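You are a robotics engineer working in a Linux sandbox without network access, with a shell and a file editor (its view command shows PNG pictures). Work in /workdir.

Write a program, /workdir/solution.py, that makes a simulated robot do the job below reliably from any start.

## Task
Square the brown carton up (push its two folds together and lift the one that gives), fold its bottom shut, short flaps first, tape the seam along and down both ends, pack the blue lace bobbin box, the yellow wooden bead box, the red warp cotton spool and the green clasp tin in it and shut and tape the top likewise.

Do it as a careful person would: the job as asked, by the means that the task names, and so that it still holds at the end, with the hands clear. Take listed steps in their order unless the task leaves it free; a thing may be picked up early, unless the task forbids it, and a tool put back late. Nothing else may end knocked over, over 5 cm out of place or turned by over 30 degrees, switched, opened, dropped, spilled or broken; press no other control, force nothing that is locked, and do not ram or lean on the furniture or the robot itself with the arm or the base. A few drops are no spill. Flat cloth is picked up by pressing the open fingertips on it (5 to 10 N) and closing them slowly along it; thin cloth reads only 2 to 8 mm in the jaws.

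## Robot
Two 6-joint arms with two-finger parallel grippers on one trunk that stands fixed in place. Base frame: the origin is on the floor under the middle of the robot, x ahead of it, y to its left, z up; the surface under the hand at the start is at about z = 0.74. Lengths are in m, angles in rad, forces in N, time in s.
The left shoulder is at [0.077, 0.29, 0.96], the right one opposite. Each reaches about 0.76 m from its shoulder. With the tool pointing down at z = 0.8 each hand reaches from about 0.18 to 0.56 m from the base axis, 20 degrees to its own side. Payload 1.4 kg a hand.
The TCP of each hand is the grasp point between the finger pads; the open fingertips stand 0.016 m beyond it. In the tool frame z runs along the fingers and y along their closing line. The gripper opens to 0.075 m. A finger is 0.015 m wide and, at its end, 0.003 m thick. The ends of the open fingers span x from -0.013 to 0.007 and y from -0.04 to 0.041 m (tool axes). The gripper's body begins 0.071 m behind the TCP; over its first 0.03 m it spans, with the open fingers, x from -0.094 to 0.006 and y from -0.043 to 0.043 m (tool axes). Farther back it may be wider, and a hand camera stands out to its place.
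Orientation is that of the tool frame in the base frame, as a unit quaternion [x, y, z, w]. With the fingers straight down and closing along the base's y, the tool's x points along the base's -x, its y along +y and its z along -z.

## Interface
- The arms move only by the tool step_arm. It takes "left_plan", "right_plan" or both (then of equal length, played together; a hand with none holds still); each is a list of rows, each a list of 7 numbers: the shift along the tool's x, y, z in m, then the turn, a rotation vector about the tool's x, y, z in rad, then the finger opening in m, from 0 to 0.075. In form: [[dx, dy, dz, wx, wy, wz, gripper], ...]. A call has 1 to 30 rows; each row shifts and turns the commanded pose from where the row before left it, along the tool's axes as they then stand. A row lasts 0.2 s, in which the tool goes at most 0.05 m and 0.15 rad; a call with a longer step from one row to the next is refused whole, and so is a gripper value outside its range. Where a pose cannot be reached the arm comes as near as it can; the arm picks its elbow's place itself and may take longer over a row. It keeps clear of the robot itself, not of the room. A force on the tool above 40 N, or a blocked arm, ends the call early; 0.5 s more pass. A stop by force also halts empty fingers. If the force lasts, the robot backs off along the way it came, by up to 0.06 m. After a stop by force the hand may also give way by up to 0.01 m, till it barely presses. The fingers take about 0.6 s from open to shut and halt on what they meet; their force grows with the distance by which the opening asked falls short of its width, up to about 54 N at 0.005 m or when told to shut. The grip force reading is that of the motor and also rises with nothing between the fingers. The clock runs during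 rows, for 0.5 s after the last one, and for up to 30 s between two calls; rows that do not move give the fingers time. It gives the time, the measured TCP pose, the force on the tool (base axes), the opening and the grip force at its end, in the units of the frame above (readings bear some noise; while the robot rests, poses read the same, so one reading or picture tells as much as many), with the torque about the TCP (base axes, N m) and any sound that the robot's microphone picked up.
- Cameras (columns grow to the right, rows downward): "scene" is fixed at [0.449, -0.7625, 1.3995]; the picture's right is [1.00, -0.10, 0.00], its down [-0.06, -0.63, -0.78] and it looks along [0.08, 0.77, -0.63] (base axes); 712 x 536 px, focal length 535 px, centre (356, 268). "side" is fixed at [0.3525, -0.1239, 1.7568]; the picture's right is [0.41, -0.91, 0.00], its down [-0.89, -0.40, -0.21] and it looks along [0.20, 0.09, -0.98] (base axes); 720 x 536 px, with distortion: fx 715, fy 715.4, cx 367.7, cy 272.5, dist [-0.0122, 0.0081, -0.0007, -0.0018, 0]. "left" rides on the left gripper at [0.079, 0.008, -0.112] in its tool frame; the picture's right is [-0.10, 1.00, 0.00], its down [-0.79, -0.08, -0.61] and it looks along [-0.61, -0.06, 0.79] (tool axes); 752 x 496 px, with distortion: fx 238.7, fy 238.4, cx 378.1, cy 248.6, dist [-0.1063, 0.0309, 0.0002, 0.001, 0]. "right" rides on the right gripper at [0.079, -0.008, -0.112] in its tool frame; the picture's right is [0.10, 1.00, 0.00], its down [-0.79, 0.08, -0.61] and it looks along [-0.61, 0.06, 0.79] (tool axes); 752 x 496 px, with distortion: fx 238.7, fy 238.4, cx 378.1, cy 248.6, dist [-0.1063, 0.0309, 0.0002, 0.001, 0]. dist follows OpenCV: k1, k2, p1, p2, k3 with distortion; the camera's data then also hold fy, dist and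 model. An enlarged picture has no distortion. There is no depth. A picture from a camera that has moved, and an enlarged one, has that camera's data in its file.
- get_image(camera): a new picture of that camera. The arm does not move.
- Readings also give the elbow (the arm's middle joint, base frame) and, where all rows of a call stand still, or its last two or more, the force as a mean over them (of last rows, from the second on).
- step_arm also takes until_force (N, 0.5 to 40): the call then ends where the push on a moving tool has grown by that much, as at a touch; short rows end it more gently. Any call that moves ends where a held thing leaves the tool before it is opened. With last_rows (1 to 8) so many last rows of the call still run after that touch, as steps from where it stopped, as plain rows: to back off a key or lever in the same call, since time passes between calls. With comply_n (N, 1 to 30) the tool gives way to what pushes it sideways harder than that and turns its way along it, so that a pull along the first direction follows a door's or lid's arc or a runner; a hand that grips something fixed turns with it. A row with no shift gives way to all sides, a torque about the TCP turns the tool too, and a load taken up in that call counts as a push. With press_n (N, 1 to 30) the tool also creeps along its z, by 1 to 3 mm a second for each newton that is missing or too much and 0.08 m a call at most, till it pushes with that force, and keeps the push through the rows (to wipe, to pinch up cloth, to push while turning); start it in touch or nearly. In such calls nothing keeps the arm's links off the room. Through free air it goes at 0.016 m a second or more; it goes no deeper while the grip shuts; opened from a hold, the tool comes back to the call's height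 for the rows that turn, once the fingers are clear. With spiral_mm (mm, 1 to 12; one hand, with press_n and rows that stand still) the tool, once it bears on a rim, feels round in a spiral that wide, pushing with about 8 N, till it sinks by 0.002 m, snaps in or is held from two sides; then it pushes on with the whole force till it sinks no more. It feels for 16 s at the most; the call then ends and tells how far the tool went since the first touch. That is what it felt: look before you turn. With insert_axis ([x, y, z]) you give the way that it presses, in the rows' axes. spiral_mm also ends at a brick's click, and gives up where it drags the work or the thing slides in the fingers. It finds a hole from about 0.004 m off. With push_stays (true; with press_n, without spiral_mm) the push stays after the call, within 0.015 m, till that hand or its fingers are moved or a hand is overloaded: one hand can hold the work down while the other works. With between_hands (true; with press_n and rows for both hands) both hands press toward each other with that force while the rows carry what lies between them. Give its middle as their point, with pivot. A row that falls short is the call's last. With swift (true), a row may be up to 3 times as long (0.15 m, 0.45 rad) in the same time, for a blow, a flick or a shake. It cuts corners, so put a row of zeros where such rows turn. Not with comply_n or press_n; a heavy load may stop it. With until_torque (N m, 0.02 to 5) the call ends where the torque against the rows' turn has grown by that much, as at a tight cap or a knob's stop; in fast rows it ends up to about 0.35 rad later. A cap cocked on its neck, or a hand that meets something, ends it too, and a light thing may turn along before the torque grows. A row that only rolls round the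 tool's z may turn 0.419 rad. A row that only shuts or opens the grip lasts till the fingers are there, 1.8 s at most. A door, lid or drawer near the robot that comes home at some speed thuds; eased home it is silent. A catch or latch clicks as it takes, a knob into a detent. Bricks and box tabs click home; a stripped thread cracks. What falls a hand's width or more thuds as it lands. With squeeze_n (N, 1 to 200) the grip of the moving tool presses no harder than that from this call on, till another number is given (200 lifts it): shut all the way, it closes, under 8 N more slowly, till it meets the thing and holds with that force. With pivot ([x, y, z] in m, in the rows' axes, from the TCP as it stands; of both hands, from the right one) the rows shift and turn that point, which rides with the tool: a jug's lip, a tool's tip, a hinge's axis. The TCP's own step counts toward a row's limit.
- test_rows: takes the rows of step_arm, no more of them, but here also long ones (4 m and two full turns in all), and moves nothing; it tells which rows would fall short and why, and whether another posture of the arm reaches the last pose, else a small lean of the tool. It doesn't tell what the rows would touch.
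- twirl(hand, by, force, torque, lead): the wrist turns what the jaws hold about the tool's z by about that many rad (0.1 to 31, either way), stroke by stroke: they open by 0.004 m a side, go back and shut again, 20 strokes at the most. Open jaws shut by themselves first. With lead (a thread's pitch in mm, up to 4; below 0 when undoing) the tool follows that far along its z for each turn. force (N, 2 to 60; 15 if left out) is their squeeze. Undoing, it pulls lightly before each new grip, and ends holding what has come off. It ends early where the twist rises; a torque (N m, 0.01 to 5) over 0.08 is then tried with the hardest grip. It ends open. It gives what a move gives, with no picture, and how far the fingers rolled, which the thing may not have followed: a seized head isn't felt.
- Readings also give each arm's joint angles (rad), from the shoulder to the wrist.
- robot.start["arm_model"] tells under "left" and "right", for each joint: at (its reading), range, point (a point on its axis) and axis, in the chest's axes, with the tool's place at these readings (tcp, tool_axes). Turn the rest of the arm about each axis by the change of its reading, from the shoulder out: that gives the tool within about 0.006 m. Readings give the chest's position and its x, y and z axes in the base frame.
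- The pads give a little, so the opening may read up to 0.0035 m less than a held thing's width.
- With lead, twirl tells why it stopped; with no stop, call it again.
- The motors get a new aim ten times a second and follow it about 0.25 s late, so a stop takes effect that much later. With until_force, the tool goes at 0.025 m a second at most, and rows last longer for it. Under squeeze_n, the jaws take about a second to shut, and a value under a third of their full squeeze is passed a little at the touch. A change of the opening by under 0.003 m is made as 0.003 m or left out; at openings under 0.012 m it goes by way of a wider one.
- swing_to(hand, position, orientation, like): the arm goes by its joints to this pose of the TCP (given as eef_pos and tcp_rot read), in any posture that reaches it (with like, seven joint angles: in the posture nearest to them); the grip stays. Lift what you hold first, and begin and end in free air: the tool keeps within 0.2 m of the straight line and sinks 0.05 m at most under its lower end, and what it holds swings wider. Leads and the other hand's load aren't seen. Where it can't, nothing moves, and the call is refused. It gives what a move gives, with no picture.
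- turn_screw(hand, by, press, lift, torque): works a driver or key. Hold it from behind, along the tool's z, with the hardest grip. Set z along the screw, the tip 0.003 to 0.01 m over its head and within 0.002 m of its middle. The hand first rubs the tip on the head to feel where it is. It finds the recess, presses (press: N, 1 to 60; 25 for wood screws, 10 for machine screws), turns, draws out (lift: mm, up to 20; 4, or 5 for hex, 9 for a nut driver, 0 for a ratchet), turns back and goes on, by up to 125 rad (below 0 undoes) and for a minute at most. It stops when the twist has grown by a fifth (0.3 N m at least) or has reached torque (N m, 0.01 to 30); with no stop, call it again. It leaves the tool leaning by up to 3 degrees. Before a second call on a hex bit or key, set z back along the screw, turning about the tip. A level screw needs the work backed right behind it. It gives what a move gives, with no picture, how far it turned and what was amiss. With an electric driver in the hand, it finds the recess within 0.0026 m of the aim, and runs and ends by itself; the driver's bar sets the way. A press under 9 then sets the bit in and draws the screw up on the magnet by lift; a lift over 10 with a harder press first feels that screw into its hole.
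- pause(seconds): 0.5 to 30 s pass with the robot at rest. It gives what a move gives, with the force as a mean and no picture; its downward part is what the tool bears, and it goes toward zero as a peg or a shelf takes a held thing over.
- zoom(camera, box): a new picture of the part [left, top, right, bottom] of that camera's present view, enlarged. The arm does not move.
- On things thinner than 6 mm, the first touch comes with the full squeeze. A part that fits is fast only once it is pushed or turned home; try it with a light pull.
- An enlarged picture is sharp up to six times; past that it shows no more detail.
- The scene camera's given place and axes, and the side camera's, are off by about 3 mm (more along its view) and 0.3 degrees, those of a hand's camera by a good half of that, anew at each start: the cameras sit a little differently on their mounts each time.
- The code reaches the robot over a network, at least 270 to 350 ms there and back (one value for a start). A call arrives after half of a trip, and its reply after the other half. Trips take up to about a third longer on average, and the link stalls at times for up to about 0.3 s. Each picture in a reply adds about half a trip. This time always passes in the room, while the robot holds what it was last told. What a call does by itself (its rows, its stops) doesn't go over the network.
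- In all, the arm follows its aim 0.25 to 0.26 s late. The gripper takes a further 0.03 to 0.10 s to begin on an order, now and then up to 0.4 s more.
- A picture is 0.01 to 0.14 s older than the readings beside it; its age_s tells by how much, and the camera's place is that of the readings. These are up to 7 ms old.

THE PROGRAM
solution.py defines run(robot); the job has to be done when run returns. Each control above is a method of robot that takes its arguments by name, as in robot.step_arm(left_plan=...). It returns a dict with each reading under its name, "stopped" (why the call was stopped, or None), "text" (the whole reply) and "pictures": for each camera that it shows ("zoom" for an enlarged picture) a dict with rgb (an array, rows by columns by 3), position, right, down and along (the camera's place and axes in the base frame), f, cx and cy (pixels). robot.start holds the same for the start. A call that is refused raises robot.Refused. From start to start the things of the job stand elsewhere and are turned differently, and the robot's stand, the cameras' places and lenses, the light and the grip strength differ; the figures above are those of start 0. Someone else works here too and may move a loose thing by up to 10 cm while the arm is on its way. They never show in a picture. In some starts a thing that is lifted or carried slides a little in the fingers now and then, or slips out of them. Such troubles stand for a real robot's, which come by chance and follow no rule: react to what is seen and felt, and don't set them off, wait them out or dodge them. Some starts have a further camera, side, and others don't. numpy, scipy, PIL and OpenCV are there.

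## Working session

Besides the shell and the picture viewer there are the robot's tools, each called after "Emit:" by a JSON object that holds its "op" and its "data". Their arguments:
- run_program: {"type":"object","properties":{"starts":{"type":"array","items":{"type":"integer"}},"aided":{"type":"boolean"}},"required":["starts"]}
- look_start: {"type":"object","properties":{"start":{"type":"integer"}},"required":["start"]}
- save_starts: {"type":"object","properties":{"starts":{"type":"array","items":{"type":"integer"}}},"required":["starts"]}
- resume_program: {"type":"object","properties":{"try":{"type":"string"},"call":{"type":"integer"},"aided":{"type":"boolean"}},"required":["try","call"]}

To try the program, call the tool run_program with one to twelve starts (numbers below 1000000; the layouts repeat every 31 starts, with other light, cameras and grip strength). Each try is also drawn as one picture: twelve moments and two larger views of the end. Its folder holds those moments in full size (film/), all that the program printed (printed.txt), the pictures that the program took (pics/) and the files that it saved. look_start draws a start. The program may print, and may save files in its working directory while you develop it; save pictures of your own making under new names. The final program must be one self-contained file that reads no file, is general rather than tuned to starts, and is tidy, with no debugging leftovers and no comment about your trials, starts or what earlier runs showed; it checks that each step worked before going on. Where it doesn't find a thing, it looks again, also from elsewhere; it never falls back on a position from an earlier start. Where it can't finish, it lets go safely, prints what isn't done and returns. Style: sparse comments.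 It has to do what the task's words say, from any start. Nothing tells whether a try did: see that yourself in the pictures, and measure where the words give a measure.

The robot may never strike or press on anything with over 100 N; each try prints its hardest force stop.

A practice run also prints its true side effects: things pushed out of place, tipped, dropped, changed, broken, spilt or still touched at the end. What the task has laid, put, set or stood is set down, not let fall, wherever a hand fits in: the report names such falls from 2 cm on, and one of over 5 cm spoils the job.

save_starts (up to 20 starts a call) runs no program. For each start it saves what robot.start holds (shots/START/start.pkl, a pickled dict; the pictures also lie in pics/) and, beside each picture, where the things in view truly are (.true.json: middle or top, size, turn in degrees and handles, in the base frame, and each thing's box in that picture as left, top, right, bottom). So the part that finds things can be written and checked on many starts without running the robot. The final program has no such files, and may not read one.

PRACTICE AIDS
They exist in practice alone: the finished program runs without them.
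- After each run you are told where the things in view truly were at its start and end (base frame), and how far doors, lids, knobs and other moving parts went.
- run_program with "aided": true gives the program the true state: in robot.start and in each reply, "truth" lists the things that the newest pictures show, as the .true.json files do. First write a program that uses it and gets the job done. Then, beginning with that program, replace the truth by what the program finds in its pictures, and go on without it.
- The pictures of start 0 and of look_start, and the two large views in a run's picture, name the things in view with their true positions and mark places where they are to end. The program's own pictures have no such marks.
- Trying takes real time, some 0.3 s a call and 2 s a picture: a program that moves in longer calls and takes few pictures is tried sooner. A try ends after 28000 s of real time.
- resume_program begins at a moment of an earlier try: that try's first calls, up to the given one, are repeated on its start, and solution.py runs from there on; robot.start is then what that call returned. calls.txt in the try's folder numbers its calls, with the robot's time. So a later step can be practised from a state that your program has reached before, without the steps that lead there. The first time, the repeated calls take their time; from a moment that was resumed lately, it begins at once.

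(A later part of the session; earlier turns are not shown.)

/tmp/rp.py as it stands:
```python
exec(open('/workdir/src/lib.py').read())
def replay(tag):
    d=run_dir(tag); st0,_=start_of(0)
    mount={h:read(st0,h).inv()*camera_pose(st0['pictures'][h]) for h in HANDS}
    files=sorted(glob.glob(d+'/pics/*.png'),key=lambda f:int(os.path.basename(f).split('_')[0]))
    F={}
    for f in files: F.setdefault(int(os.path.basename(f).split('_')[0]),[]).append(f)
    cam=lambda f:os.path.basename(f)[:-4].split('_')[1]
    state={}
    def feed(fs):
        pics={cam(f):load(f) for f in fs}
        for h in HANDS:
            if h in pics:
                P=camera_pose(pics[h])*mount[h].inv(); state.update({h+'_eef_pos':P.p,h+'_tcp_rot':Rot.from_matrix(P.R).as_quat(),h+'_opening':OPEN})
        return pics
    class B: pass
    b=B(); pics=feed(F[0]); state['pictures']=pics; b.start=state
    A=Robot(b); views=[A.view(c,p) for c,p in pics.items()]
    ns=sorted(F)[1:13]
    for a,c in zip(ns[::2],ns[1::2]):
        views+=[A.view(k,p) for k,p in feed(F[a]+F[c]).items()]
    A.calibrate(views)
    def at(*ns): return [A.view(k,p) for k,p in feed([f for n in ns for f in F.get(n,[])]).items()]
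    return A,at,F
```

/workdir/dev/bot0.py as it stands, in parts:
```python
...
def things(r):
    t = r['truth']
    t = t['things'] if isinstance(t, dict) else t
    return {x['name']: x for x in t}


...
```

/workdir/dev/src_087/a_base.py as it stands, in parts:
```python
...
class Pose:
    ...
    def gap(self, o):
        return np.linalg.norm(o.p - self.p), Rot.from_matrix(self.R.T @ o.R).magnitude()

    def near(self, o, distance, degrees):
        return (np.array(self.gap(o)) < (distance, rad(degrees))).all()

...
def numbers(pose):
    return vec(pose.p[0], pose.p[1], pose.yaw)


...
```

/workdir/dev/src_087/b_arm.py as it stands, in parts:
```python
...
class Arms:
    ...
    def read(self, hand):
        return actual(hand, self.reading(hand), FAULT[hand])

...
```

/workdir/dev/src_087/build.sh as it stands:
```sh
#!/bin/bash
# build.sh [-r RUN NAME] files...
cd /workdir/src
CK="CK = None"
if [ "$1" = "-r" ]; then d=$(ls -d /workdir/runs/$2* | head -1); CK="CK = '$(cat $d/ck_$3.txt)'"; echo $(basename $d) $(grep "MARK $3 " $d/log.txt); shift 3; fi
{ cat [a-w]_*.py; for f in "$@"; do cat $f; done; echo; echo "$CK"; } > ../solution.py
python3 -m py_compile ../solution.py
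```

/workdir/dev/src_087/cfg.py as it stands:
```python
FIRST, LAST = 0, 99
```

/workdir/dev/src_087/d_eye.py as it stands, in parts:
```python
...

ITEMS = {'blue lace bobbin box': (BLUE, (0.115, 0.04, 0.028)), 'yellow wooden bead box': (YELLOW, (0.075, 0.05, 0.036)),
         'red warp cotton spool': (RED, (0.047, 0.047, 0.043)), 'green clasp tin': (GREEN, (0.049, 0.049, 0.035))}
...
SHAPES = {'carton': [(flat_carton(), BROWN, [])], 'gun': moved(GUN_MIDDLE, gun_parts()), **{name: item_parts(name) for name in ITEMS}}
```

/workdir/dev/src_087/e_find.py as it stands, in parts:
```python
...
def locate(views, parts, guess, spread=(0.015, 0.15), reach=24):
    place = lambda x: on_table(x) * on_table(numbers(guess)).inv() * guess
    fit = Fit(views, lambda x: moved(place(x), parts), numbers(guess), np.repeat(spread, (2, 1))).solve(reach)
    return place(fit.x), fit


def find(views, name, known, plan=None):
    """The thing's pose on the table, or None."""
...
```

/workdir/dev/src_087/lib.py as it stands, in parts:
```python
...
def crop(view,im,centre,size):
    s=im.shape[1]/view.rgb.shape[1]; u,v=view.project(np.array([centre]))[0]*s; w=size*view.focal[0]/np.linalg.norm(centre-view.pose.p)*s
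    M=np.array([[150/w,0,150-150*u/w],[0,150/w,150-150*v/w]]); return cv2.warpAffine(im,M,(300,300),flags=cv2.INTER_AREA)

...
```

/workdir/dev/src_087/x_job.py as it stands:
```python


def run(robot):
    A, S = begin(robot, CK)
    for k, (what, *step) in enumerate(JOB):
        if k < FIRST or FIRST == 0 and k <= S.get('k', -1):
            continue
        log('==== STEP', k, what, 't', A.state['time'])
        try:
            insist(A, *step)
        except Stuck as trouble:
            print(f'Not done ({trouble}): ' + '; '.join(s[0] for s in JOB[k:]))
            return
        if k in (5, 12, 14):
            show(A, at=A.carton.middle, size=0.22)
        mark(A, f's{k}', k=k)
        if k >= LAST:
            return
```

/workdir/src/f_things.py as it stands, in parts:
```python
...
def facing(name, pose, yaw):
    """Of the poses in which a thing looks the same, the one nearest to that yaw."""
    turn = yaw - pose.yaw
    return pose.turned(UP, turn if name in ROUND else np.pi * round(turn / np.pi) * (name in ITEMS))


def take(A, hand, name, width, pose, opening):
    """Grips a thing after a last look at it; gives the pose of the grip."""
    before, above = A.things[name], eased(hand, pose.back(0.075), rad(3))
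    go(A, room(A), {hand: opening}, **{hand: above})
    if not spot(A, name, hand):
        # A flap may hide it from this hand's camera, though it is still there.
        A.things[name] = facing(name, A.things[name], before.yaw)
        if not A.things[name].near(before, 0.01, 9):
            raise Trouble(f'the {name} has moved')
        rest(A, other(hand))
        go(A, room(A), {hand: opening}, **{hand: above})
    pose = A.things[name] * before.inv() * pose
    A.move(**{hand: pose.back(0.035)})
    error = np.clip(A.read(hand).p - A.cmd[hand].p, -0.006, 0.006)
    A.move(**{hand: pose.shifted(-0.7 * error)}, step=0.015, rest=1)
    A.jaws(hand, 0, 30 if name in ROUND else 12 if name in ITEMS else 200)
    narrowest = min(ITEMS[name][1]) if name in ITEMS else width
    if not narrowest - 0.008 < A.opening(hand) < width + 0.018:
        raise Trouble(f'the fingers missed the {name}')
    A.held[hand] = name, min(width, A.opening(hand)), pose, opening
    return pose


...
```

View /tmp/t2.png

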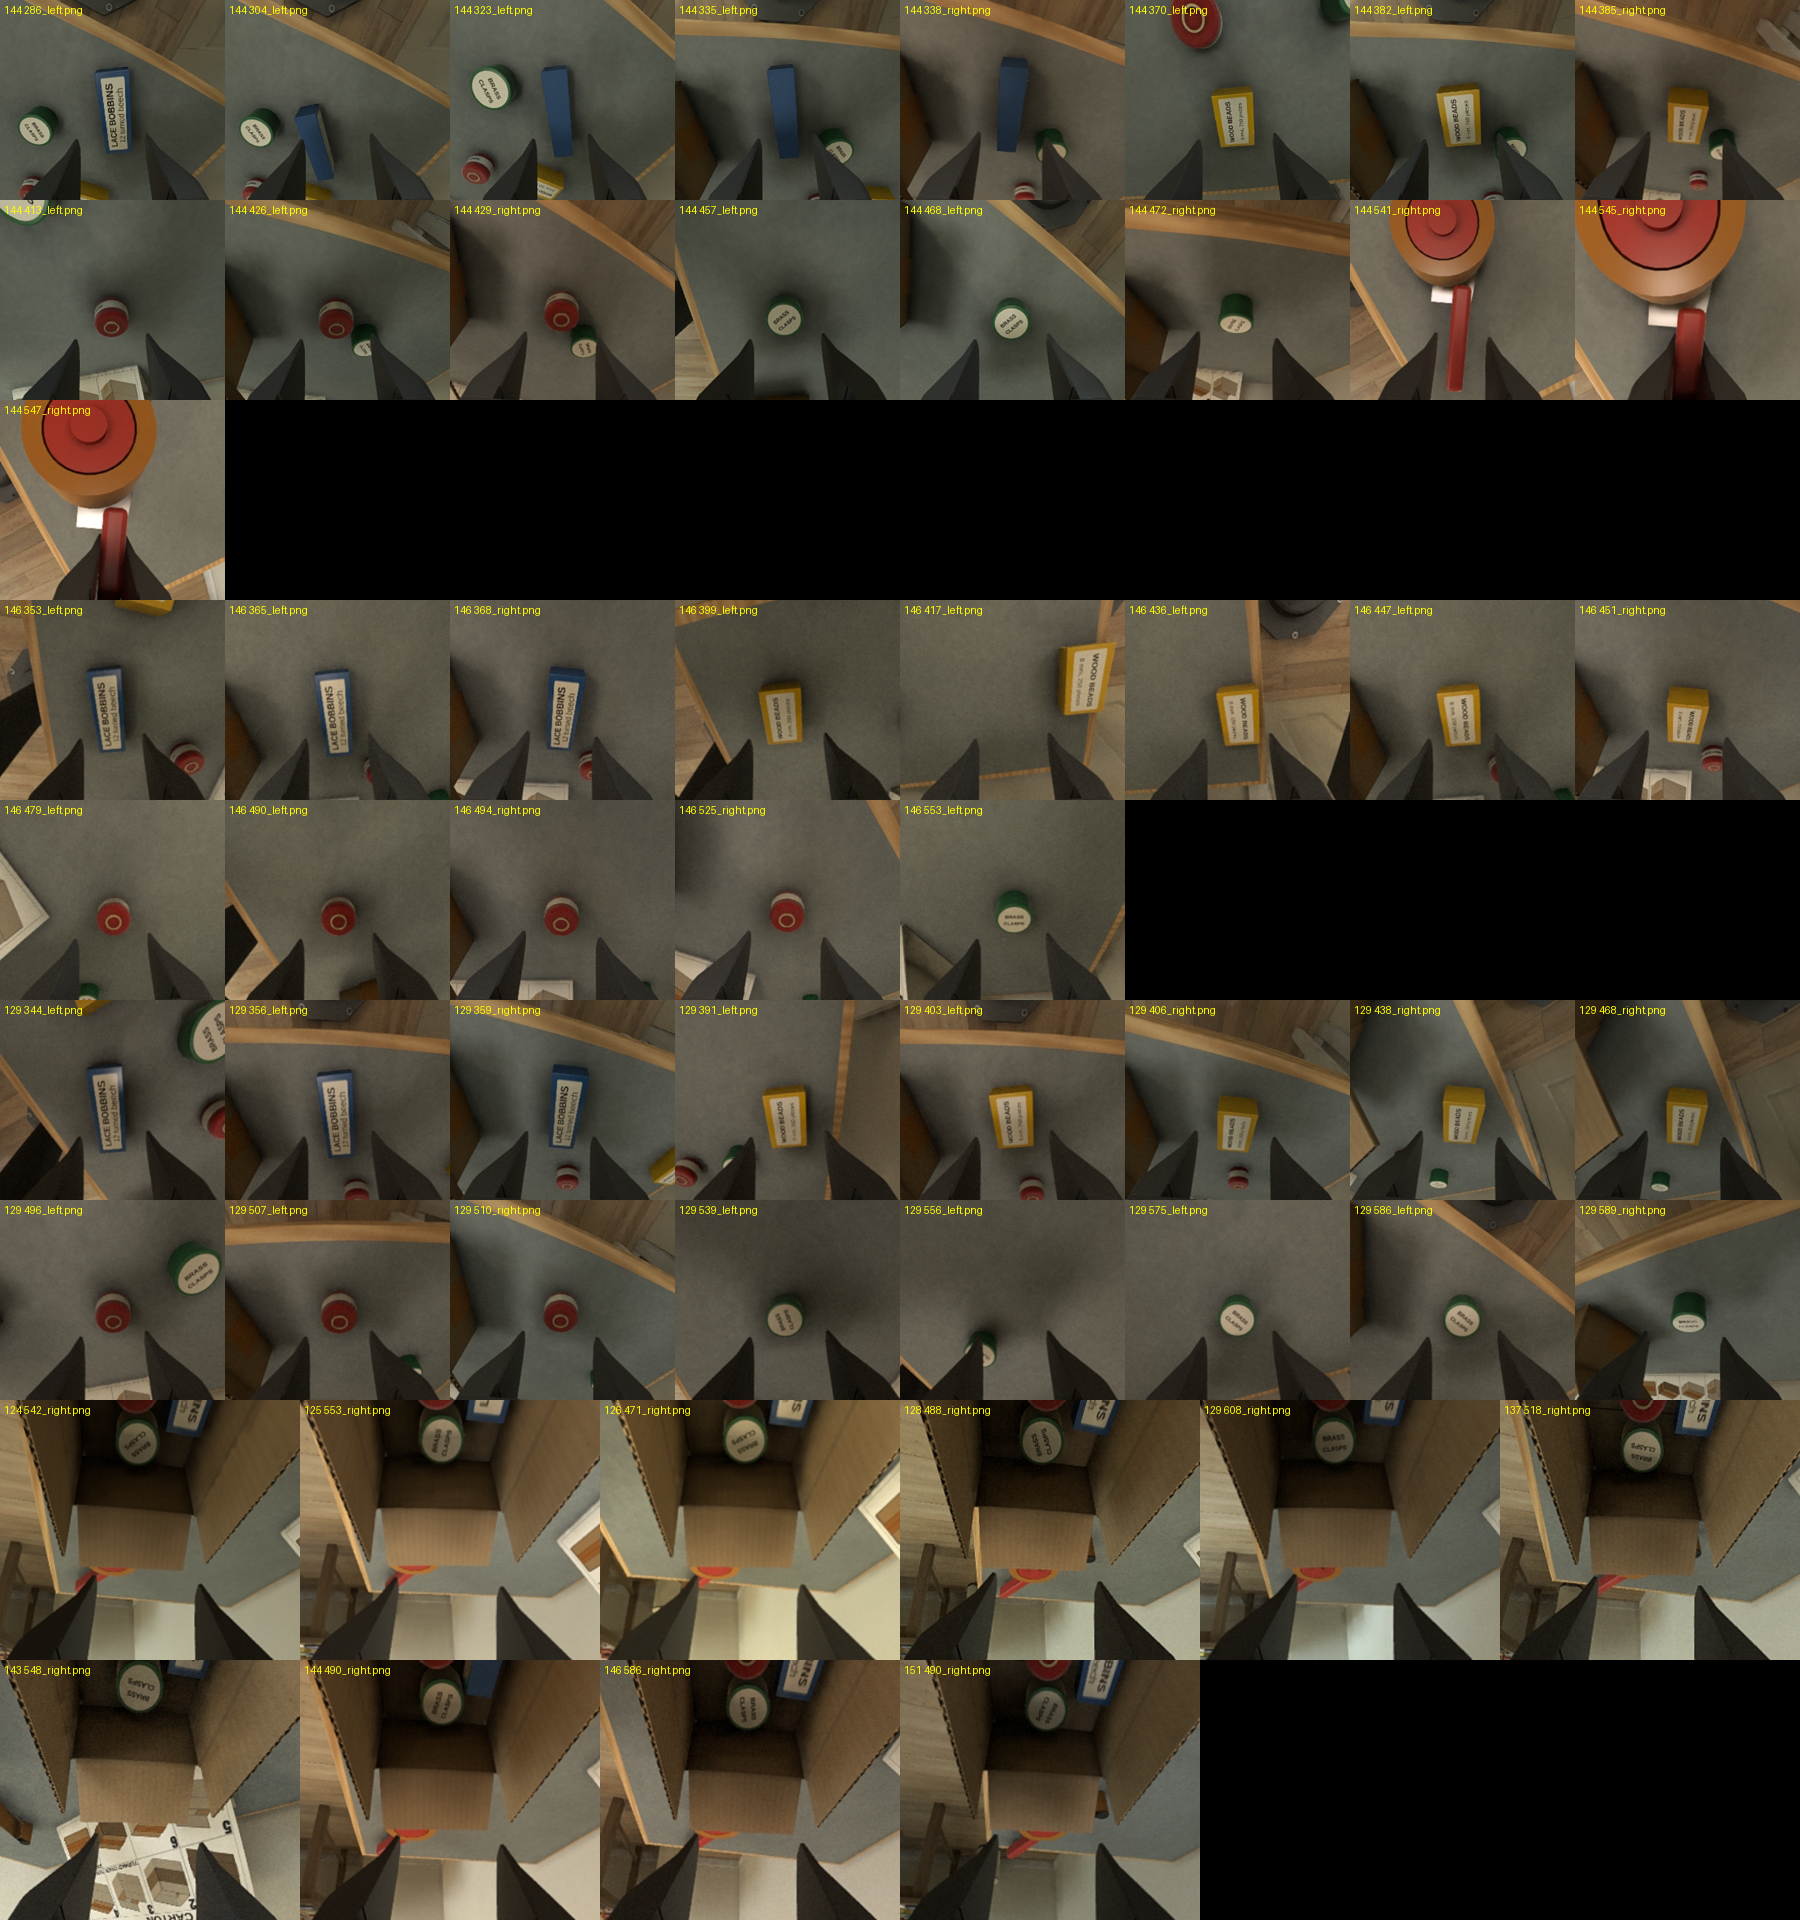

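```bash
cd /workdir/src; ./build.sh dev.py x_job.py cfg.py >/dev/null 2>&1; (timeout 170 python3 fake.py 7 > /tmp/fake7.txt 2>&1 &) ; cat > /tmp/q.py <<'E'
exec(open('/tmp/rp.py').read())
A,at,F=replay('087_start127')
name='yellow wooden bead box'
name=[n for n in ITEMS if 'yellow' in n][0]
prev=None
for n in 520,539,558,577,596:
    V=at(n,n+1,n+2,n+3)
    if len(V)<3: print(n,'few',len(V)); continue
    p=find(V,name,{k:v for k,v in A.things.items() if k=='gun'})
    if prev is not None:
        q=facing(name,p,prev.yaw); print(n,numbers(p),np.round(q.gap(prev),4),q.near(prev,0.01,9))
    prev=p
for n in 556,575,594:
    V=at(n); pose,fit=locate(V,SHAPES[name],prev,(0.012,0.15)); print('last look',n,round(fit.support,2),fit.hits.sum())
E
timeout 200 python3 /tmp/q.py 2>&1 | grep -v "^   " | tail -12; sleep 45; tail -5 /tmp/fake7.txt | cut -c1-200
```

```text
539 [0.5602 0.0148 0.669 ] [0.0003 0.0015] True
558 [0.5603 0.015  0.6682] [0.0003 0.0008] True
577 [0.5602 0.015  0.6658] [0.0001 0.0024] True
596 [0.5603 0.0149 0.6657] [0.0001 0.0001] True
last look 556 0.0 0.0
last look 575 0.0 0.0
last look 594 0.0 0.0
```

```bash
cd /workdir; python3 - <<'E'
from PIL import Image, ImageDraw
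L=[('130','512_right'),('130','517_right'),('137','199_left'),('137','206_left')]
W=Image.new('RGB',(4*360,312))
for i,(s,n) in enumerate(L):
    im=Image.open(f'runs/087_start{s}/pics/{n}.png').convert('RGB').crop((200,0,560,312)); ImageDraw.Draw(im).text((4,4),s+' '+n,fill='yellow'); W.paste(im,(i*360,0))
W.save('/tmp/t1.png')
E
```

```text
(no output)
```

View /tmp/t1.png

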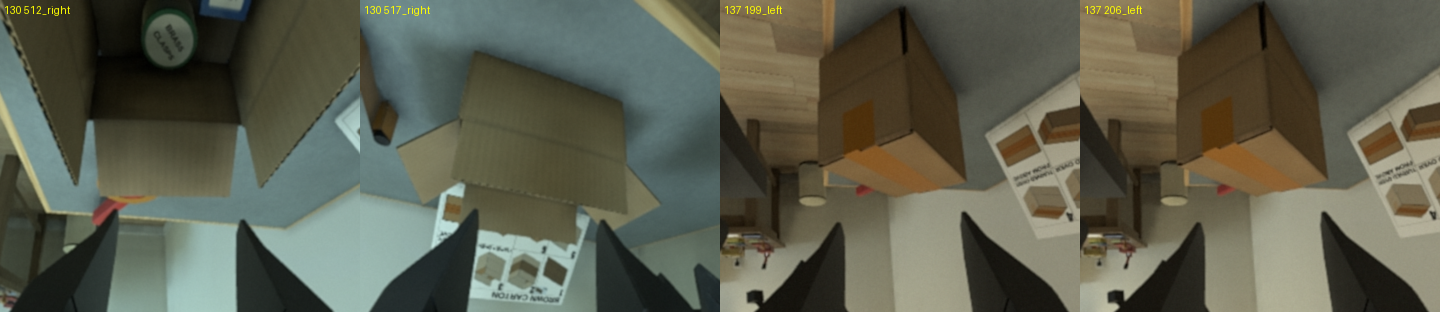

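```bash
cd /workdir; python3 - <<'E'
import glob,os,numpy as np
from PIL import Image, ImageDraw
num=lambda f:int(os.path.basename(f).split('_')[0])
rows=[]
for s,lo,hi in (146,465,530),(130,290,400),(137,280,400),(125,380,545):
    fs=[f for f in sorted(glob.glob(f'runs/087_start{s}/pics/*_scene.png'),key=num) if lo<num(f)<hi]
    rows.append((s,fs))
W=Image.new('RGB',(8*230,sum((len(f)+7)//8 for _,f in rows)*190)); y=0
for s,fs in rows:
    for i,f in enumerate(fs):
        im=Image.open(f).convert('RGB').crop((130,150,560,505)).resize((230,190)); ImageDraw.Draw(im).text((4,4),f'{s} {num(f)}',fill='yellow')
        W.paste(im,((i%8)*230,y+(i//8)*190))
    y+=(len(fs)+7)//8*190
W.save('/tmp/t1.png')
E
cat /tmp/fake7.txt | tail -5 | cut -c1-200; pgrep -fa fake.py
```

```text
20234 timeout 170 python3 fake.py 7
```

View /tmp/t1.png

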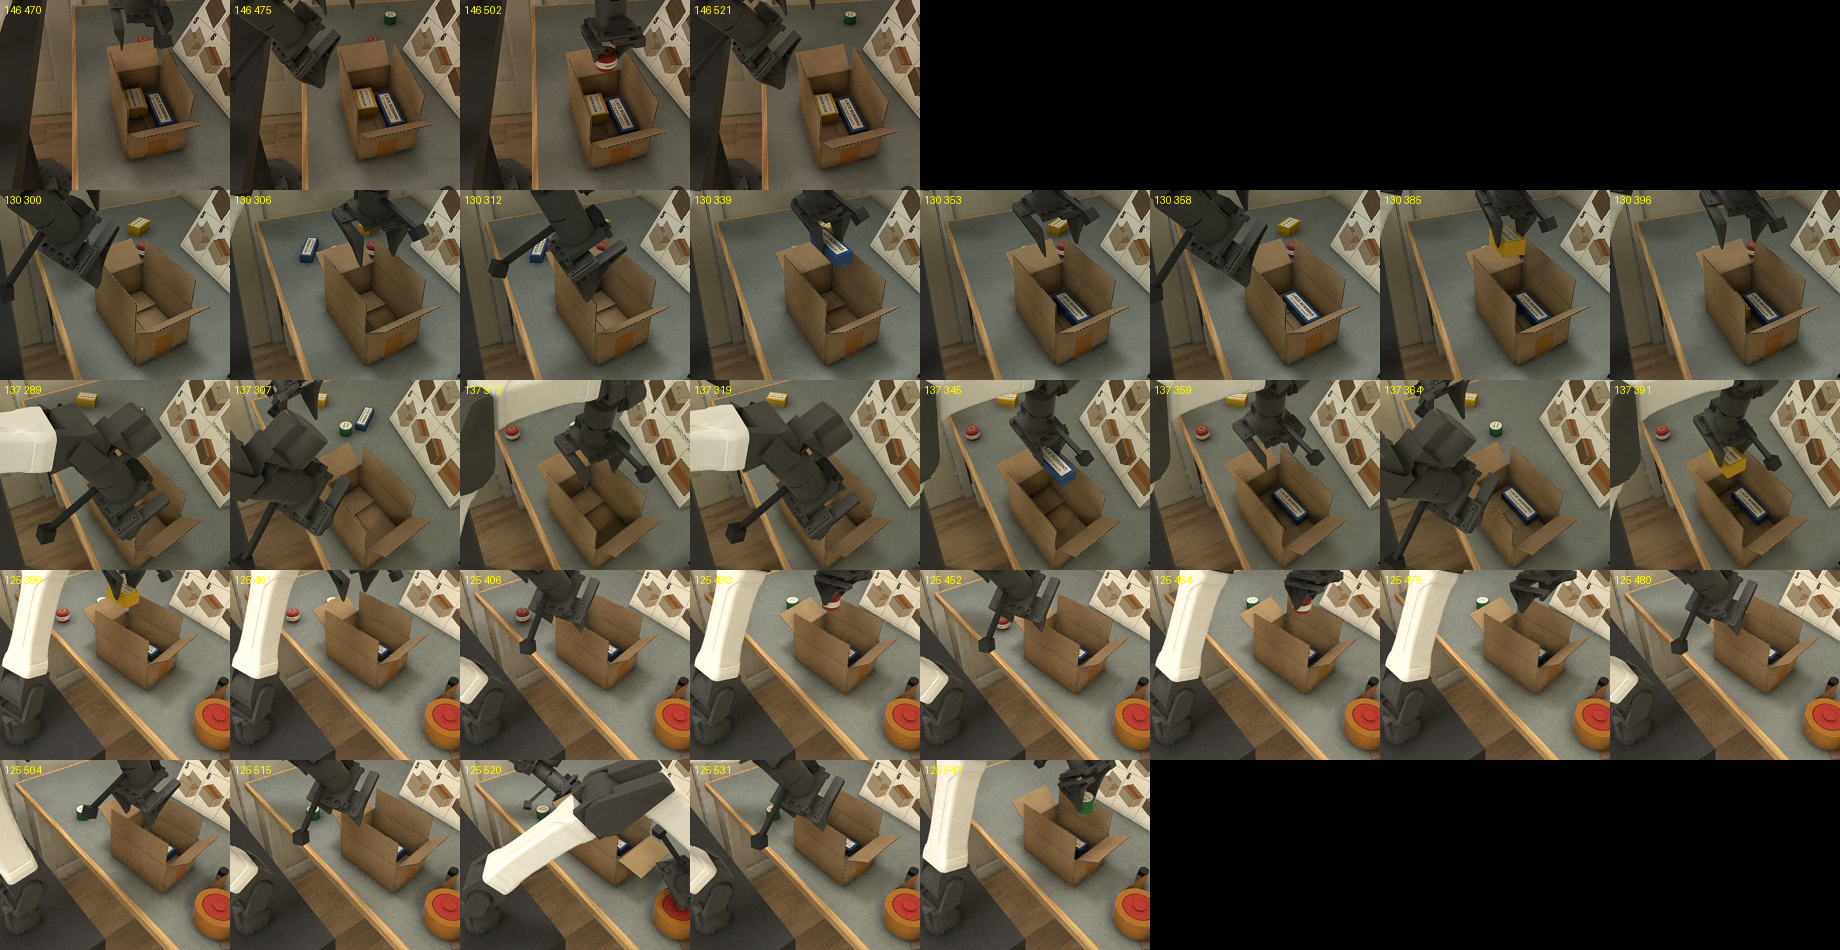

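```bash
cd /workdir/src; while pgrep -f fake.py >/dev/null; do sleep 2; done; tail -5 /tmp/fake7.txt | cut -c1-200; python3 final.py; cd ..; cp solution.py dev/final_088.py; diff dev/final_087.py solution.py; grep -n "log(\|truth\|true_of\|open(" solution.py | head
```

```text
   pack green clasp tin [-99.  32.   6.   4.] [ 0.0116  0.0952  0.0023 -0.0654] 0.5
==== STEP 13 fold the top shut t 593.5499999999998
==== STEP 14 tape the top t 657.4999999999997
==== STEP 15 put the tape gun back t 747.4999999999997
#325 t766 r [351 -289 971] e[0 -0 -0|0 -0 0] F[0 0 -0] o50.0 ['']
unused def run
unused in spots {'score'}
unused name score 791
unused name score 797
unbound set() | lines 2123 | widest 153
1172a1173,1178
> def facing(name, pose, yaw):
>     """Of the poses in which a thing looks the same, the one nearest to that yaw."""
>     turn = yaw - pose.yaw
>     return pose.turned(UP, turn if name in ROUND else np.pi * round(turn / np.pi) * (name in ITEMS))
> 
> 
1175,1176c1181,1182
<     grip = A.things[name].inv() * pose
<     go(A, room(A), {hand: opening}, **{hand: eased(hand, pose.back(0.075), rad(3))})
---
>     before, above = A.things[name], eased(hand, pose.back(0.075), rad(3))
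>     go(A, room(A), {hand: opening}, **{hand: above})
1178,1179c1184,1190
<         raise Trouble(f'the {name} has moved')
<     pose = A.things[name] * grip
---
>         # A flap may hide it from this hand's camera, though it is still there.
>         A.things[name] = facing(name, A.things[name], before.yaw)
>         if not A.things[name].near(before, 0.01, 9):
>             raise Trouble(f'the {name} has moved')
>         rest(A, other(hand))
>         go(A, room(A), {hand: opening}, **{hand: above})
>     pose = A.things[name] * before.inv() * pose
485:        colours = colours[np.abs(np.log(colours / colours[:, 1:2])).max(axis=1) < 0.3]
681:        return 0.7 * np.log(colours[..., 0] + 0.05)
853:    grey = Plan(views, 0).share(lambda c: GREY.covers(c) & (np.abs(np.log(c[..., 1] + 0.01)) < 0.45)) > 0.5
1060:                    red = np.array([np.log(v.colours(line) + 0.03) @ (1, -1, 0) for line in lines])
```

Emit:
{"op": "run_program", "data": {"starts": [127,131,134,140,145,147,148,149,150,152,153,158], "aided": false}}

```text
start 127: the program ran to its end; ended at 1962 s after 1031 calls; force stops 0; side effects: none; picture: runs/088_start127/film.png
truly, at the start (base frame, m): brown carton middle [0.487, -0.058, 0.741], turned -75.0 degrees; blue lace bobbin box middle [0.412, 0.129, 0.754], turned -137.0 degrees; brown carton inside top [0.444, -0.07, 0.813], turned -75.0 degrees; yellow wooden bead box middle [0.701, 0.039, 0.758], turned 40.0 degrees; red warp cotton spool middle [0.557, 0.111, 0.761], turned -31.0 degrees; green clasp tin middle [0.503, 0.245, 0.757], turned -32.0 degrees; brown carton left bottom flap middle [0.4, -0.05, 0.747], turned to 0.0 degrees (shut 90.0, open 0.0); brown carton front bottom flap middle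 [0.404, -0.08, 0.741], turned to 0.0 degrees (shut 90.0, open 0.0); brown carton left wall middle [0.479, -0.029, 0.747], turned to 2.0 degrees (shut 90.0, open 0.0); brown carton back bottom flap middle [0.441, -0.216, 0.75], turned to 0.0 degrees (shut 90.0, open 0.0); brown carton right bottom flap middle [0.452, -0.244, 0.744], turned to -0.0 degrees (shut 90.0, open 0.0); brown carton back wall middle [0.523, -0.193, 0.75], turned to 178.0 degrees (shut 90.0, open 0.0); brown carton left top flap middle [0.558, -0.008, 0.747], turned to 0.0 degrees (shut 90.0, open 0.0); brown carton right wall middle [0.531, -0.223, 0.744], turned to 2.0 degrees (shut 90.0, open 0.0); brown carton front top flap middle [0.569, -0.036, 0.741], turned to 0.0 degrees (shut 90.0, open 0.0); brown carton back top flap middle [0.606, -0.171, 0.75], turned to 0.0 degrees (shut 90.0, open 0.0)
truly, at the end (base frame, m): brown carton middle [0.404, -0.106, 0.791], turned -28.0 degrees; blue lace bobbin box middle [0.377, -0.119, 0.76], turned -28.0 degrees; brown carton inside top [0.371, -0.169, 0.747], turned -28.0 degrees; yellow wooden bead box middle [0.318, -0.152, 0.764], turned 151.0 degrees; red warp cotton spool middle [0.369, -0.185, 0.765], turned -34.0 degrees; green clasp tin middle [0.422, -0.199, 0.764], turned -108.0 degrees; brown carton back top flap middle [0.358, -0.208, 0.859], turned to 61.0 degrees (shut 90.0, open 0.0); brown carton left top flap middle [0.253, -0.109, 0.83], turned to -103.5 degrees (shut 90.0, open 0.0); brown carton front top flap middle [0.404, -0.106, 0.877], turned to 1.4 degrees (shut 90.0, open 0.0); brown carton back wall middle [0.344, -0.235, 0.792], turned to 92.7 degrees (shut 90.0, open 0.0); brown carton left wall middle [0.284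, -0.124, 0.792], turned to 87.3 degrees (shut 90.0, open 0.0); brown carton right top flap middle [0.496, -0.232, 0.83], turned to -103.5 degrees (shut 90.0, open 0.0); brown carton left bottom flap middle [0.316, -0.139, 0.745], turned to 89.7 degrees (shut 90.0, open 0.0); brown carton back bottom flap middle [0.36, -0.204, 0.742], turned to 89.8 degrees (shut 90.0, open 0.0); brown carton right wall middle [0.464, -0.218, 0.792], turned to 87.3 degrees (shut 90.0, open 0.0); brown carton front bottom flap middle [0.388, -0.137, 0.741], turned to 89.8 degrees (shut 90.0, open 0.0)
truly, parts that move: brown carton left bottom flap turns from 90 (shut) to 0 (open) degrees: 0 at the start, 0 to 159.3 on the way, 89.7 at the end; brown carton front bottom flap turns from 90 (shut) to 0 (open) degrees: 0 at the start, 0 to 90.5 on the way, 89.8 at the end; brown carton left wall turns from 90 (shut) to 0 (open) degrees: 2 at the start, 2 to 135 on the way, 87.3 at the end; brown carton back bottom flap turns from 90 (shut) to 0 (open) degrees: 0 at the start, -30.4 to 90.4 on the way, 89.8 at the end; brown carton right bottom flap turns from 90 (shut) to 0 (open) degrees: -0 at the start, -0 to 159.2 on the way, 89.7 at the end; brown carton back wall turns from 90 (shut) to 0 (open) degrees: 178 at the start, 45 to 178 on the way, 92.7 at the end; brown carton left top flap turns from 90 (shut) to 0 (open) degrees: 0 at the start, -170 to 5.7 on the way, -103.5 at the end; brown carton right wall turns from 90 (shut) to 0 (open) degrees: 2 at the start, 2 to 135 on the way, 87.3 at the end
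Setback: the carton has moved
Setback: the carton has moved
Setback: a short flap stays up
Setback: the carton has moved
Setback: a long flap stays up
Setback: a long flap stays up
Setback: the carton has moved
Setback: the carton has moved
Setback: a long flap stays up
Setback: a long flap stays up
Setback: a long flap stays up
Setback: a long flap stays up
Setback: the carton has moved
Setback: a long flap stays up
Not done (a long flap stays up): fold the top shut; tape the top; put the tape gun back

start 131: the program ran to its end; ended at 1455 s after 733 calls; force stops 0; side effects: none; picture: runs/088_start131/film.png
truly, at the start (base frame, m): blue lace bobbin box middle [0.33, 0.065, 0.754], turned -85.0 degrees; brown carton inside top [0.45, -0.15, 0.813], turned -90.0 degrees; yellow wooden bead box middle [0.613, 0.13, 0.758], turned 71.0 degrees; red warp cotton spool middle [0.526, -0.003, 0.761], turned 175.0 degrees; green clasp tin middle [0.459, 0.214, 0.757], turned 23.0 degrees; brown carton left bottom flap middle [0.413, -0.12, 0.747], turned to 0.0 degrees (shut 90.0, open 0.0); brown carton front bottom flap middle [0.41, -0.15, 0.741], turned to 0.0 degrees (shut 90.0, open 0.0); brown carton back bottom flap middle [0.409, -0.29, 0.75], turned to 0.0 degrees (shut 90.0, open 0.0); brown carton left wall middle [0.495, -0.12, 0.747], turned to 2.0 degrees (shut 90.0, open 0.0); brown carton right bottom flap middle [0.413, -0.32, 0.744], turned to -0.0 degrees (shut 90.0, open 0.0); brown carton back wall middle [0.495, -0.29, 0.75], turned to 178.0 degrees (shut 90.0, open 0.0); brown carton right wall middle [0.495, -0.32, 0.744], turned to 2.0 degrees (shut 90.0, open 0.0); brown carton left top flap middle [0.577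, -0.12, 0.747], turned to 0.0 degrees (shut 90.0, open 0.0); brown carton front top flap middle [0.58, -0.15, 0.741], turned to 0.0 degrees (shut 90.0, open 0.0); brown carton back top flap middle [0.58, -0.29, 0.75], turned to 0.0 degrees (shut 90.0, open 0.0); door lever middle [0.189, 0.472, 1.021], turned to -0.0 degrees (shut 0.0, open 40.0)
truly, at the end (base frame, m): brown carton middle [0.468, -0.098, 0.791], turned -39.0 degrees; brown carton back top flap middle [0.402, -0.183, 0.841], turned to 90.2 degrees (shut 90.0, open 0.0); brown carton back wall middle [0.379, -0.211, 0.791], turned to 91.1 degrees (shut 90.0, open 0.0); brown carton right top flap middle [0.474, -0.197, 0.838], turned to 90.0 degrees (shut 90.0, open 0.0); brown carton left top flap middle [0.373, -0.112, 0.838], turned to 90.0 degrees (shut 90.0, open 0.0); brown carton front top flap middle [0.445, -0.126, 0.841], turned to 90.3 degrees (shut 90.0, open 0.0); brown carton left wall middle [0.345, -0.09, 0.791], turned to 88.9 degrees (shut 90.0, open 0.0); brown carton right wall middle [0.502, -0.219, 0.791], turned to 88.9 degrees (shut 90.0, open 0.0); red tape gun middle [0.519, -0.539, 0.769], turned 10.0 degrees
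truly, parts that move: brown carton left bottom flap turns from 90 (shut) to 0 (open) degrees: 0 at the start, 0 to 158.7 on the way, 89.7 at the end; brown carton front bottom flap turns from 90 (shut) to 0 (open) degrees: 0 at the start, 0 to 90.5 on the way, 90 at the end; brown carton back bottom flap turns from 90 (shut) to 0 (open) degrees: 0 at the start, -30.6 to 90.4 on the way, 90 at the end; brown carton left wall turns from 90 (shut) to 0 (open) degrees: 2 at the start, 2 to 135 on the way, 88.9 at the end; brown carton right bottom flap turns from 90 (shut) to 0 (open) degrees: -0 at the start, -0 to 159.6 on the way, 89.8 at the end; brown carton back wall turns from 90 (shut) to 0 (open) degrees: 178 at the start, 45 to 178 on the way, 91.1 at the end; brown carton right wall turns from 90 (shut) to 0 (open) degrees: 2 at the start, 2 to 135 on the way, 88.9 at the end; brown carton left top flap turns from 90 (shut) to 0 (open) degrees: 0 at the start, -89.2 to 141.2 on the way, 90 at the end
Setback: the tape does not cover the seam and both ends
Setback: the yellow wooden bead box slipped from the fingers
Setback: the yellow wooden bead box slipped from the fingers
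Setback: the carton has moved
The carton is packed and taped.

start 134: the program ran to its end; ended at 1301 s after 685 calls; force stops 0; side effects: none; picture: runs/088_start134/film.png
truly, at the start (base frame, m): brown carton middle [0.409, -0.129, 0.741], turned -75.0 degrees; blue lace bobbin box middle [0.423, 0.158, 0.754], turned -23.0 degrees; brown carton inside top [0.366, -0.14, 0.813], turned -75.0 degrees; yellow wooden bead box middle [0.478, 0.045, 0.758], turned 31.0 degrees; red warp cotton spool middle [0.62, 0.122, 0.761], turned -64.0 degrees; green clasp tin middle [0.659, 0.024, 0.757], turned -102.0 degrees; brown carton left bottom flap middle [0.322, -0.121, 0.747], turned to 0.0 degrees (shut 90.0, open 0.0); brown carton front bottom flap middle [0.327, -0.151, 0.741], turned to 0.0 degrees (shut 90.0, open 0.0); brown carton back bottom flap middle [0.363, -0.286, 0.75], turned to 0.0 degrees (shut 90.0, open 0.0); brown carton left wall middle [0.402, -0.1, 0.747], turned to 2.0 degrees (shut 90.0, open 0.0); brown carton right bottom flap middle [0.374, -0.314, 0.744], turned to -0.0 degrees (shut 90.0, open 0.0); brown carton back wall middle [0.445, -0.264, 0.75], turned to 178.0 degrees (shut 90.0, open 0.0); brown carton right wall middle [0.453, -0.293, 0.744], turned to 2.0 degrees (shut 90.0, open 0.0); brown carton left top flap middle [0.481, -0.079, 0.747], turned to 0.0 degrees (shut 90.0, open 0.0); brown carton front top flap middle [0.492, -0.107, 0.741], turned to 0.0 degrees (shut 90.0, open 0.0); brown carton back top flap middle [0.528, -0.242, 0.75], turned to 0.0 degrees (shut 90.0, open 0.0)
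truly, at the end (base frame, m): brown carton middle [0.476, -0.105, 0.791], turned -38.0 degrees; brown carton back top flap middle [0.412, -0.192, 0.841], turned to 90.2 degrees (shut 90.0, open 0.0); brown carton back wall middle [0.39, -0.22, 0.791], turned to 90.8 degrees (shut 90.0, open 0.0); brown carton right top flap middle [0.485, -0.203, 0.838], turned to 90.0 degrees (shut 90.0, open 0.0); brown carton left top flap middle [0.381, -0.122, 0.838], turned to 90.0 degrees (shut 90.0, open 0.0); brown carton front top flap middle [0.454, -0.134, 0.841], turned to 90.3 degrees (shut 90.0, open 0.0); brown carton left wall middle [0.352, -0.101, 0.791], turned to 89.2 degrees (shut 90.0, open 0.0); brown carton right wall middle [0.513, -0.225, 0.791], turned to 89.2 degrees (shut 90.0, open 0.0); red tape gun middle [0.481, -0.502, 0.769], turned 28.0 degrees; carton leaflet middle [0.782, -0.258, 0.873], turned -93.0 degrees
truly, parts that move: brown carton left bottom flap turns from 90 (shut) to 0 (open) degrees: 0 at the start, 0 to 160.6 on the way, 89.8 at the end; brown carton front bottom flap turns from 90 (shut) to 0 (open) degrees: 0 at the start, 0 to 90.5 on the way, 90.1 at the end; brown carton back bottom flap turns from 90 (shut) to 0 (open) degrees: 0 at the start, -30.1 to 90.4 on the way, 90 at the end; brown carton left wall turns from 90 (shut) to 0 (open) degrees: 2 at the start, 2 to 135 on the way, 89.2 at the end; brown carton right bottom flap turns from 90 (shut) to 0 (open) degrees: -0 at the start, -0 to 161.1 on the way, 89.7 at the end; brown carton back wall turns from 90 (shut) to 0 (open) degrees: 178 at the start, 45 to 178 on the way, 90.8 at the end; brown carton right wall turns from 90 (shut) to 0 (open) degrees: 2 at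 the start, 2 to 135 on the way, 89.2 at the end; brown carton left top flap turns from 90 (shut) to 0 (open) degrees: 0 at the start, -89.2 to 141.2 on the way, 90 at the end
Setback: the tape gun has slid in the fingers
While letting go: the gun slipped from the fingers
Setback: the gun slipped from the fingers
The carton is packed and taped.

start 140: the program ran to its end; ended at 1191 s after 604 calls; force stops 0; side effects: none; picture: runs/088_start140/film.png
truly, at the start (base frame, m): blue lace bobbin box middle [0.455, 0.167, 0.754], turned -130.0 degrees; brown carton inside top [0.469, -0.103, 0.813], turned -94.0 degrees; yellow wooden bead box middle [0.603, 0.169, 0.758], turned -123.0 degrees; red warp cotton spool middle [0.616, 0.296, 0.761], turned 109.0 degrees; green clasp tin middle [0.603, 0.075, 0.757], turned -155.0 degrees; brown carton left bottom flap middle [0.434, -0.07, 0.747], turned to 0.0 degrees (shut 90.0, open 0.0); brown carton front bottom flap middle [0.429, -0.1, 0.741], turned to 0.0 degrees (shut 90.0, open 0.0); brown carton back bottom flap middle [0.419, -0.239, 0.75], turned to 0.0 degrees (shut 90.0, open 0.0); brown carton right bottom flap middle [0.42, -0.269, 0.744], turned to -0.0 degrees (shut 90.0, open 0.0); brown carton left wall middle [0.516, -0.076, 0.747], turned to 2.0 degrees (shut 90.0, open 0.0); door lever middle [0.239, 0.522, 1.021], turned to -0.0 degrees (shut 0.0, open 40.0); brown carton back wall middle [0.504, -0.245, 0.75], turned to 178.0 degrees (shut 90.0, open 0.0); brown carton right wall middle [0.502, -0.276, 0.744], turned to 2.0 degrees (shut 90.0, open 0.0); brown carton left top flap middle [0.598, -0.082, 0.747], turned to 0.0 degrees (shut 90.0, open 0.0);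 brown carton front top flap middle [0.599, -0.112, 0.741], turned to 0.0 degrees (shut 90.0, open 0.0)
truly, at the end (base frame, m): brown carton middle [0.494, -0.081, 0.791], turned -35.0 degrees; brown carton back top flap middle [0.435, -0.172, 0.841], turned to 90.2 degrees (shut 90.0, open 0.0); brown carton back wall middle [0.415, -0.201, 0.791], turned to 91.7 degrees (shut 90.0, open 0.0); brown carton left top flap middle [0.401, -0.102, 0.838], turned to 90.0 degrees (shut 90.0, open 0.0); brown carton left wall middle [0.371, -0.083, 0.791], turned to 88.3 degrees (shut 90.0, open 0.0); brown carton right top flap middle [0.508, -0.179, 0.838], turned to 90.0 degrees (shut 90.0, open 0.0); brown carton front top flap middle [0.473, -0.11, 0.841], turned to 90.3 degrees (shut 90.0, open 0.0); brown carton right wall middle [0.538, -0.199, 0.791], turned to 88.3 degrees (shut 90.0, open 0.0); red tape gun middle [0.613, -0.47, 0.769], turned 16.0 degrees
truly, parts that move: brown carton left bottom flap turns from 90 (shut) to 0 (open) degrees: 0 at the start, 0 to 158.1 on the way, 89.7 at the end; brown carton front bottom flap turns from 90 (shut) to 0 (open) degrees: 0 at the start, 0 to 90.5 on the way, 90 at the end; brown carton back bottom flap turns from 90 (shut) to 0 (open) degrees: 0 at the start, -29.9 to 90.4 on the way, 90 at the end; brown carton right bottom flap turns from 90 (shut) to 0 (open) degrees: -0 at the start, -0 to 159.2 on the way, 89.7 at the end; brown carton left wall turns from 90 (shut) to 0 (open) degrees: 2 at the start, 2 to 135 on the way, 88.3 at the end; door lever turns from 0 (shut) to 40 (open) degrees: -0 at the start, -0 to -0 on the way, -0 at the end; brown carton back wall turns from 90 (shut) to 0 (open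) degrees: 178 at the start, 45 to 178 on the way, 91.7 at the end; brown carton right wall turns from 90 (shut) to 0 (open) degrees: 2 at the start, 2 to 135 on the way, 88.3 at the end
Setback: the fingers missed the blue lace bobbin box
Setback: the blue lace bobbin box has moved
Setback: the blue lace bobbin box slipped from the fingers
The carton is packed and taped.

start 145: the program ran to its end; ended at 1011 s after 524 calls; force stops 0; side effects: none; picture: runs/088_start145/film.png
truly, at the start (base frame, m): blue lace bobbin box middle [0.368, 0.2, 0.754], turned 99.0 degrees; brown carton inside top [0.45, 0.0, 0.813], turned -90.0 degrees; yellow wooden bead box middle [0.523, 0.278, 0.758], turned -80.0 degrees; red warp cotton spool middle [0.514, 0.147, 0.761], turned 149.0 degrees; green clasp tin middle [0.677, 0.199, 0.757], turned 8.0 degrees; brown carton back bottom flap middle [0.41, -0.14, 0.75], turned to 0.0 degrees (shut 90.0, open 0.0); brown carton right bottom flap middle [0.413, -0.17, 0.744], turned to -0.0 degrees (shut 90.0, open 0.0); brown carton front bottom flap middle [0.41, 0.0, 0.741], turned to 0.0 degrees (shut 90.0, open 0.0); brown carton left bottom flap middle [0.413, 0.03, 0.747], turned to 0.0 degrees (shut 90.0, open 0.0); brown carton back wall middle [0.495, -0.14, 0.75], turned to 178.0 degrees (shut 90.0, open 0.0); brown carton right wall middle [0.495, -0.17, 0.744], turned to 2.0 degrees (shut 90.0, open 0.0); brown carton left wall middle [0.495, 0.03, 0.747], turned to 2.0 degrees (shut 90.0, open 0.0); brown carton back top flap middle [0.58, -0.14, 0.75], turned to 0.0 degrees (shut 90.0, open 0.0); brown carton right top flap middle [0.577, -0.17, 0.744], turned to -0.0 degrees (shut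 90.0, open 0.0); brown carton front top flap middle [0.58, 0.0, 0.741], turned to 0.0 degrees (shut 90.0, open 0.0); brown carton left top flap middle [0.577, 0.03, 0.747], turned to 0.0 degrees (shut 90.0, open 0.0)
truly, at the end (base frame, m): brown carton middle [0.462, -0.11, 0.791], turned -38.0 degrees; brown carton back top flap middle [0.398, -0.197, 0.841], turned to 90.2 degrees (shut 90.0, open 0.0); brown carton back wall middle [0.377, -0.225, 0.791], turned to 91.0 degrees (shut 90.0, open 0.0); brown carton right top flap middle [0.472, -0.208, 0.838], turned to 90.0 degrees (shut 90.0, open 0.0); brown carton left top flap middle [0.367, -0.127, 0.838], turned to 90.0 degrees (shut 90.0, open 0.0); brown carton front top flap middle [0.441, -0.138, 0.841], turned to 90.3 degrees (shut 90.0, open 0.0); brown carton left wall middle [0.339, -0.106, 0.791], turned to 89.0 degrees (shut 90.0, open 0.0); brown carton right wall middle [0.5, -0.23, 0.791], turned to 89.0 degrees (shut 90.0, open 0.0); red tape gun middle [0.516, -0.392, 0.769], turned 10.0 degrees
truly, parts that move: brown carton back bottom flap turns from 90 (shut) to 0 (open) degrees: 0 at the start, -30 to 90.4 on the way, 90 at the end; brown carton right bottom flap turns from 90 (shut) to 0 (open) degrees: -0 at the start, -0 to 161.2 on the way, 89.7 at the end; brown carton front bottom flap turns from 90 (shut) to 0 (open) degrees: 0 at the start, 0 to 90.5 on the way, 90 at the end; brown carton left bottom flap turns from 90 (shut) to 0 (open) degrees: 0 at the start, 0 to 158.9 on the way, 89.7 at the end; brown carton back wall turns from 90 (shut) to 0 (open) degrees: 178 at the start, 45 to 178 on the way, 91 at the end; brown carton right wall turns from 90 (shut) to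 0 (open) degrees: 2 at the start, 2 to 135 on the way, 89 at the end; brown carton left wall turns from 90 (shut) to 0 (open) degrees: 2 at the start, 2 to 135 on the way, 89 at the end; brown carton back top flap turns from 90 (shut) to 0 (open) degrees: 0 at the start, 0 to 90.4 on the way, 90.2 at the end
The carton is packed and taped.

start 147: the program ran to its end; ended at 1087 s after 570 calls; force stops 0; side effects: none; picture: runs/088_start147/film.png
truly, at the start (base frame, m): blue lace bobbin box middle [0.33, 0.256, 0.754], turned -83.0 degrees; brown carton inside top [0.35, -0.005, 0.813], turned -88.0 degrees; yellow wooden bead box middle [0.463, 0.367, 0.758], turned -13.0 degrees; red warp cotton spool middle [0.503, 0.287, 0.761], turned 161.0 degrees; green clasp tin middle [0.646, 0.123, 0.757], turned 12.0 degrees; brown carton left bottom flap middle [0.312, 0.024, 0.747], turned to 0.0 degrees (shut 90.0, open 0.0); brown carton front bottom flap middle [0.309, -0.006, 0.741], turned to 0.0 degrees (shut 90.0, open 0.0); brown carton back bottom flap middle [0.314, -0.146, 0.75], turned to 0.0 degrees (shut 90.0, open 0.0); brown carton left wall middle [0.394, 0.026, 0.747], turned to 2.0 degrees (shut 90.0, open 0.0); brown carton right bottom flap middle [0.318, -0.176, 0.744], turned to -0.0 degrees (shut 90.0, open 0.0); brown carton back wall middle [0.399, -0.144, 0.75], turned to 178.0 degrees (shut 90.0, open 0.0); brown carton right wall middle [0.4, -0.174, 0.744], turned to 2.0 degrees (shut 90.0, open 0.0); brown carton left top flap middle [0.476, 0.029, 0.747], turned to 0.0 degrees (shut 90.0, open 0.0); brown carton front top flap middle [0.48, -0.001, 0.741], turned to 0.0 degrees (shut 90.0, open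 0.0); brown carton back top flap middle [0.484, -0.141, 0.75], turned to 0.0 degrees (shut 90.0, open 0.0); brown carton right top flap middle [0.482, -0.171, 0.744], turned to -0.0 degrees (shut 90.0, open 0.0)
truly, at the end (base frame, m): brown carton middle [0.473, -0.096, 0.791], turned -42.0 degrees; brown carton back top flap middle [0.402, -0.176, 0.841], turned to 90.2 degrees (shut 90.0, open 0.0); brown carton back wall middle [0.378, -0.203, 0.791], turned to 90.6 degrees (shut 90.0, open 0.0); brown carton right top flap middle [0.474, -0.194, 0.838], turned to 90.0 degrees (shut 90.0, open 0.0); brown carton left top flap middle [0.377, -0.105, 0.838], turned to 90.0 degrees (shut 90.0, open 0.0); brown carton left wall middle [0.35, -0.081, 0.791], turned to 89.4 degrees (shut 90.0, open 0.0); brown carton front top flap middle [0.449, -0.122, 0.841], turned to 90.3 degrees (shut 90.0, open 0.0); brown carton right wall middle [0.5, -0.218, 0.791], turned to 89.4 degrees (shut 90.0, open 0.0); red tape gun middle [0.554, -0.378, 0.769], turned 7.0 degrees
truly, parts that move: brown carton left bottom flap turns from 90 (shut) to 0 (open) degrees: 0 at the start, 0 to 157.7 on the way, 89.8 at the end; brown carton front bottom flap turns from 90 (shut) to 0 (open) degrees: 0 at the start, 0 to 90.5 on the way, 90.1 at the end; brown carton back bottom flap turns from 90 (shut) to 0 (open) degrees: 0 at the start, -30 to 90.4 on the way, 90 at the end; brown carton left wall turns from 90 (shut) to 0 (open) degrees: 2 at the start, 2 to 135 on the way, 89.4 at the end; brown carton right bottom flap turns from 90 (shut) to 0 (open) degrees: -0 at the start, -0 to 159.1 on the way, 89.7 at the end; brown carton back wall turns from 90 (shut) to 0 (open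) degrees: 178 at the start, 45 to 178 on the way, 90.6 at the end; brown carton right wall turns from 90 (shut) to 0 (open) degrees: 2 at the start, 2 to 135 on the way, 89.4 at the end; brown carton left top flap turns from 90 (shut) to 0 (open) degrees: 0 at the start, -89.5 to 141.2 on the way, 90 at the end
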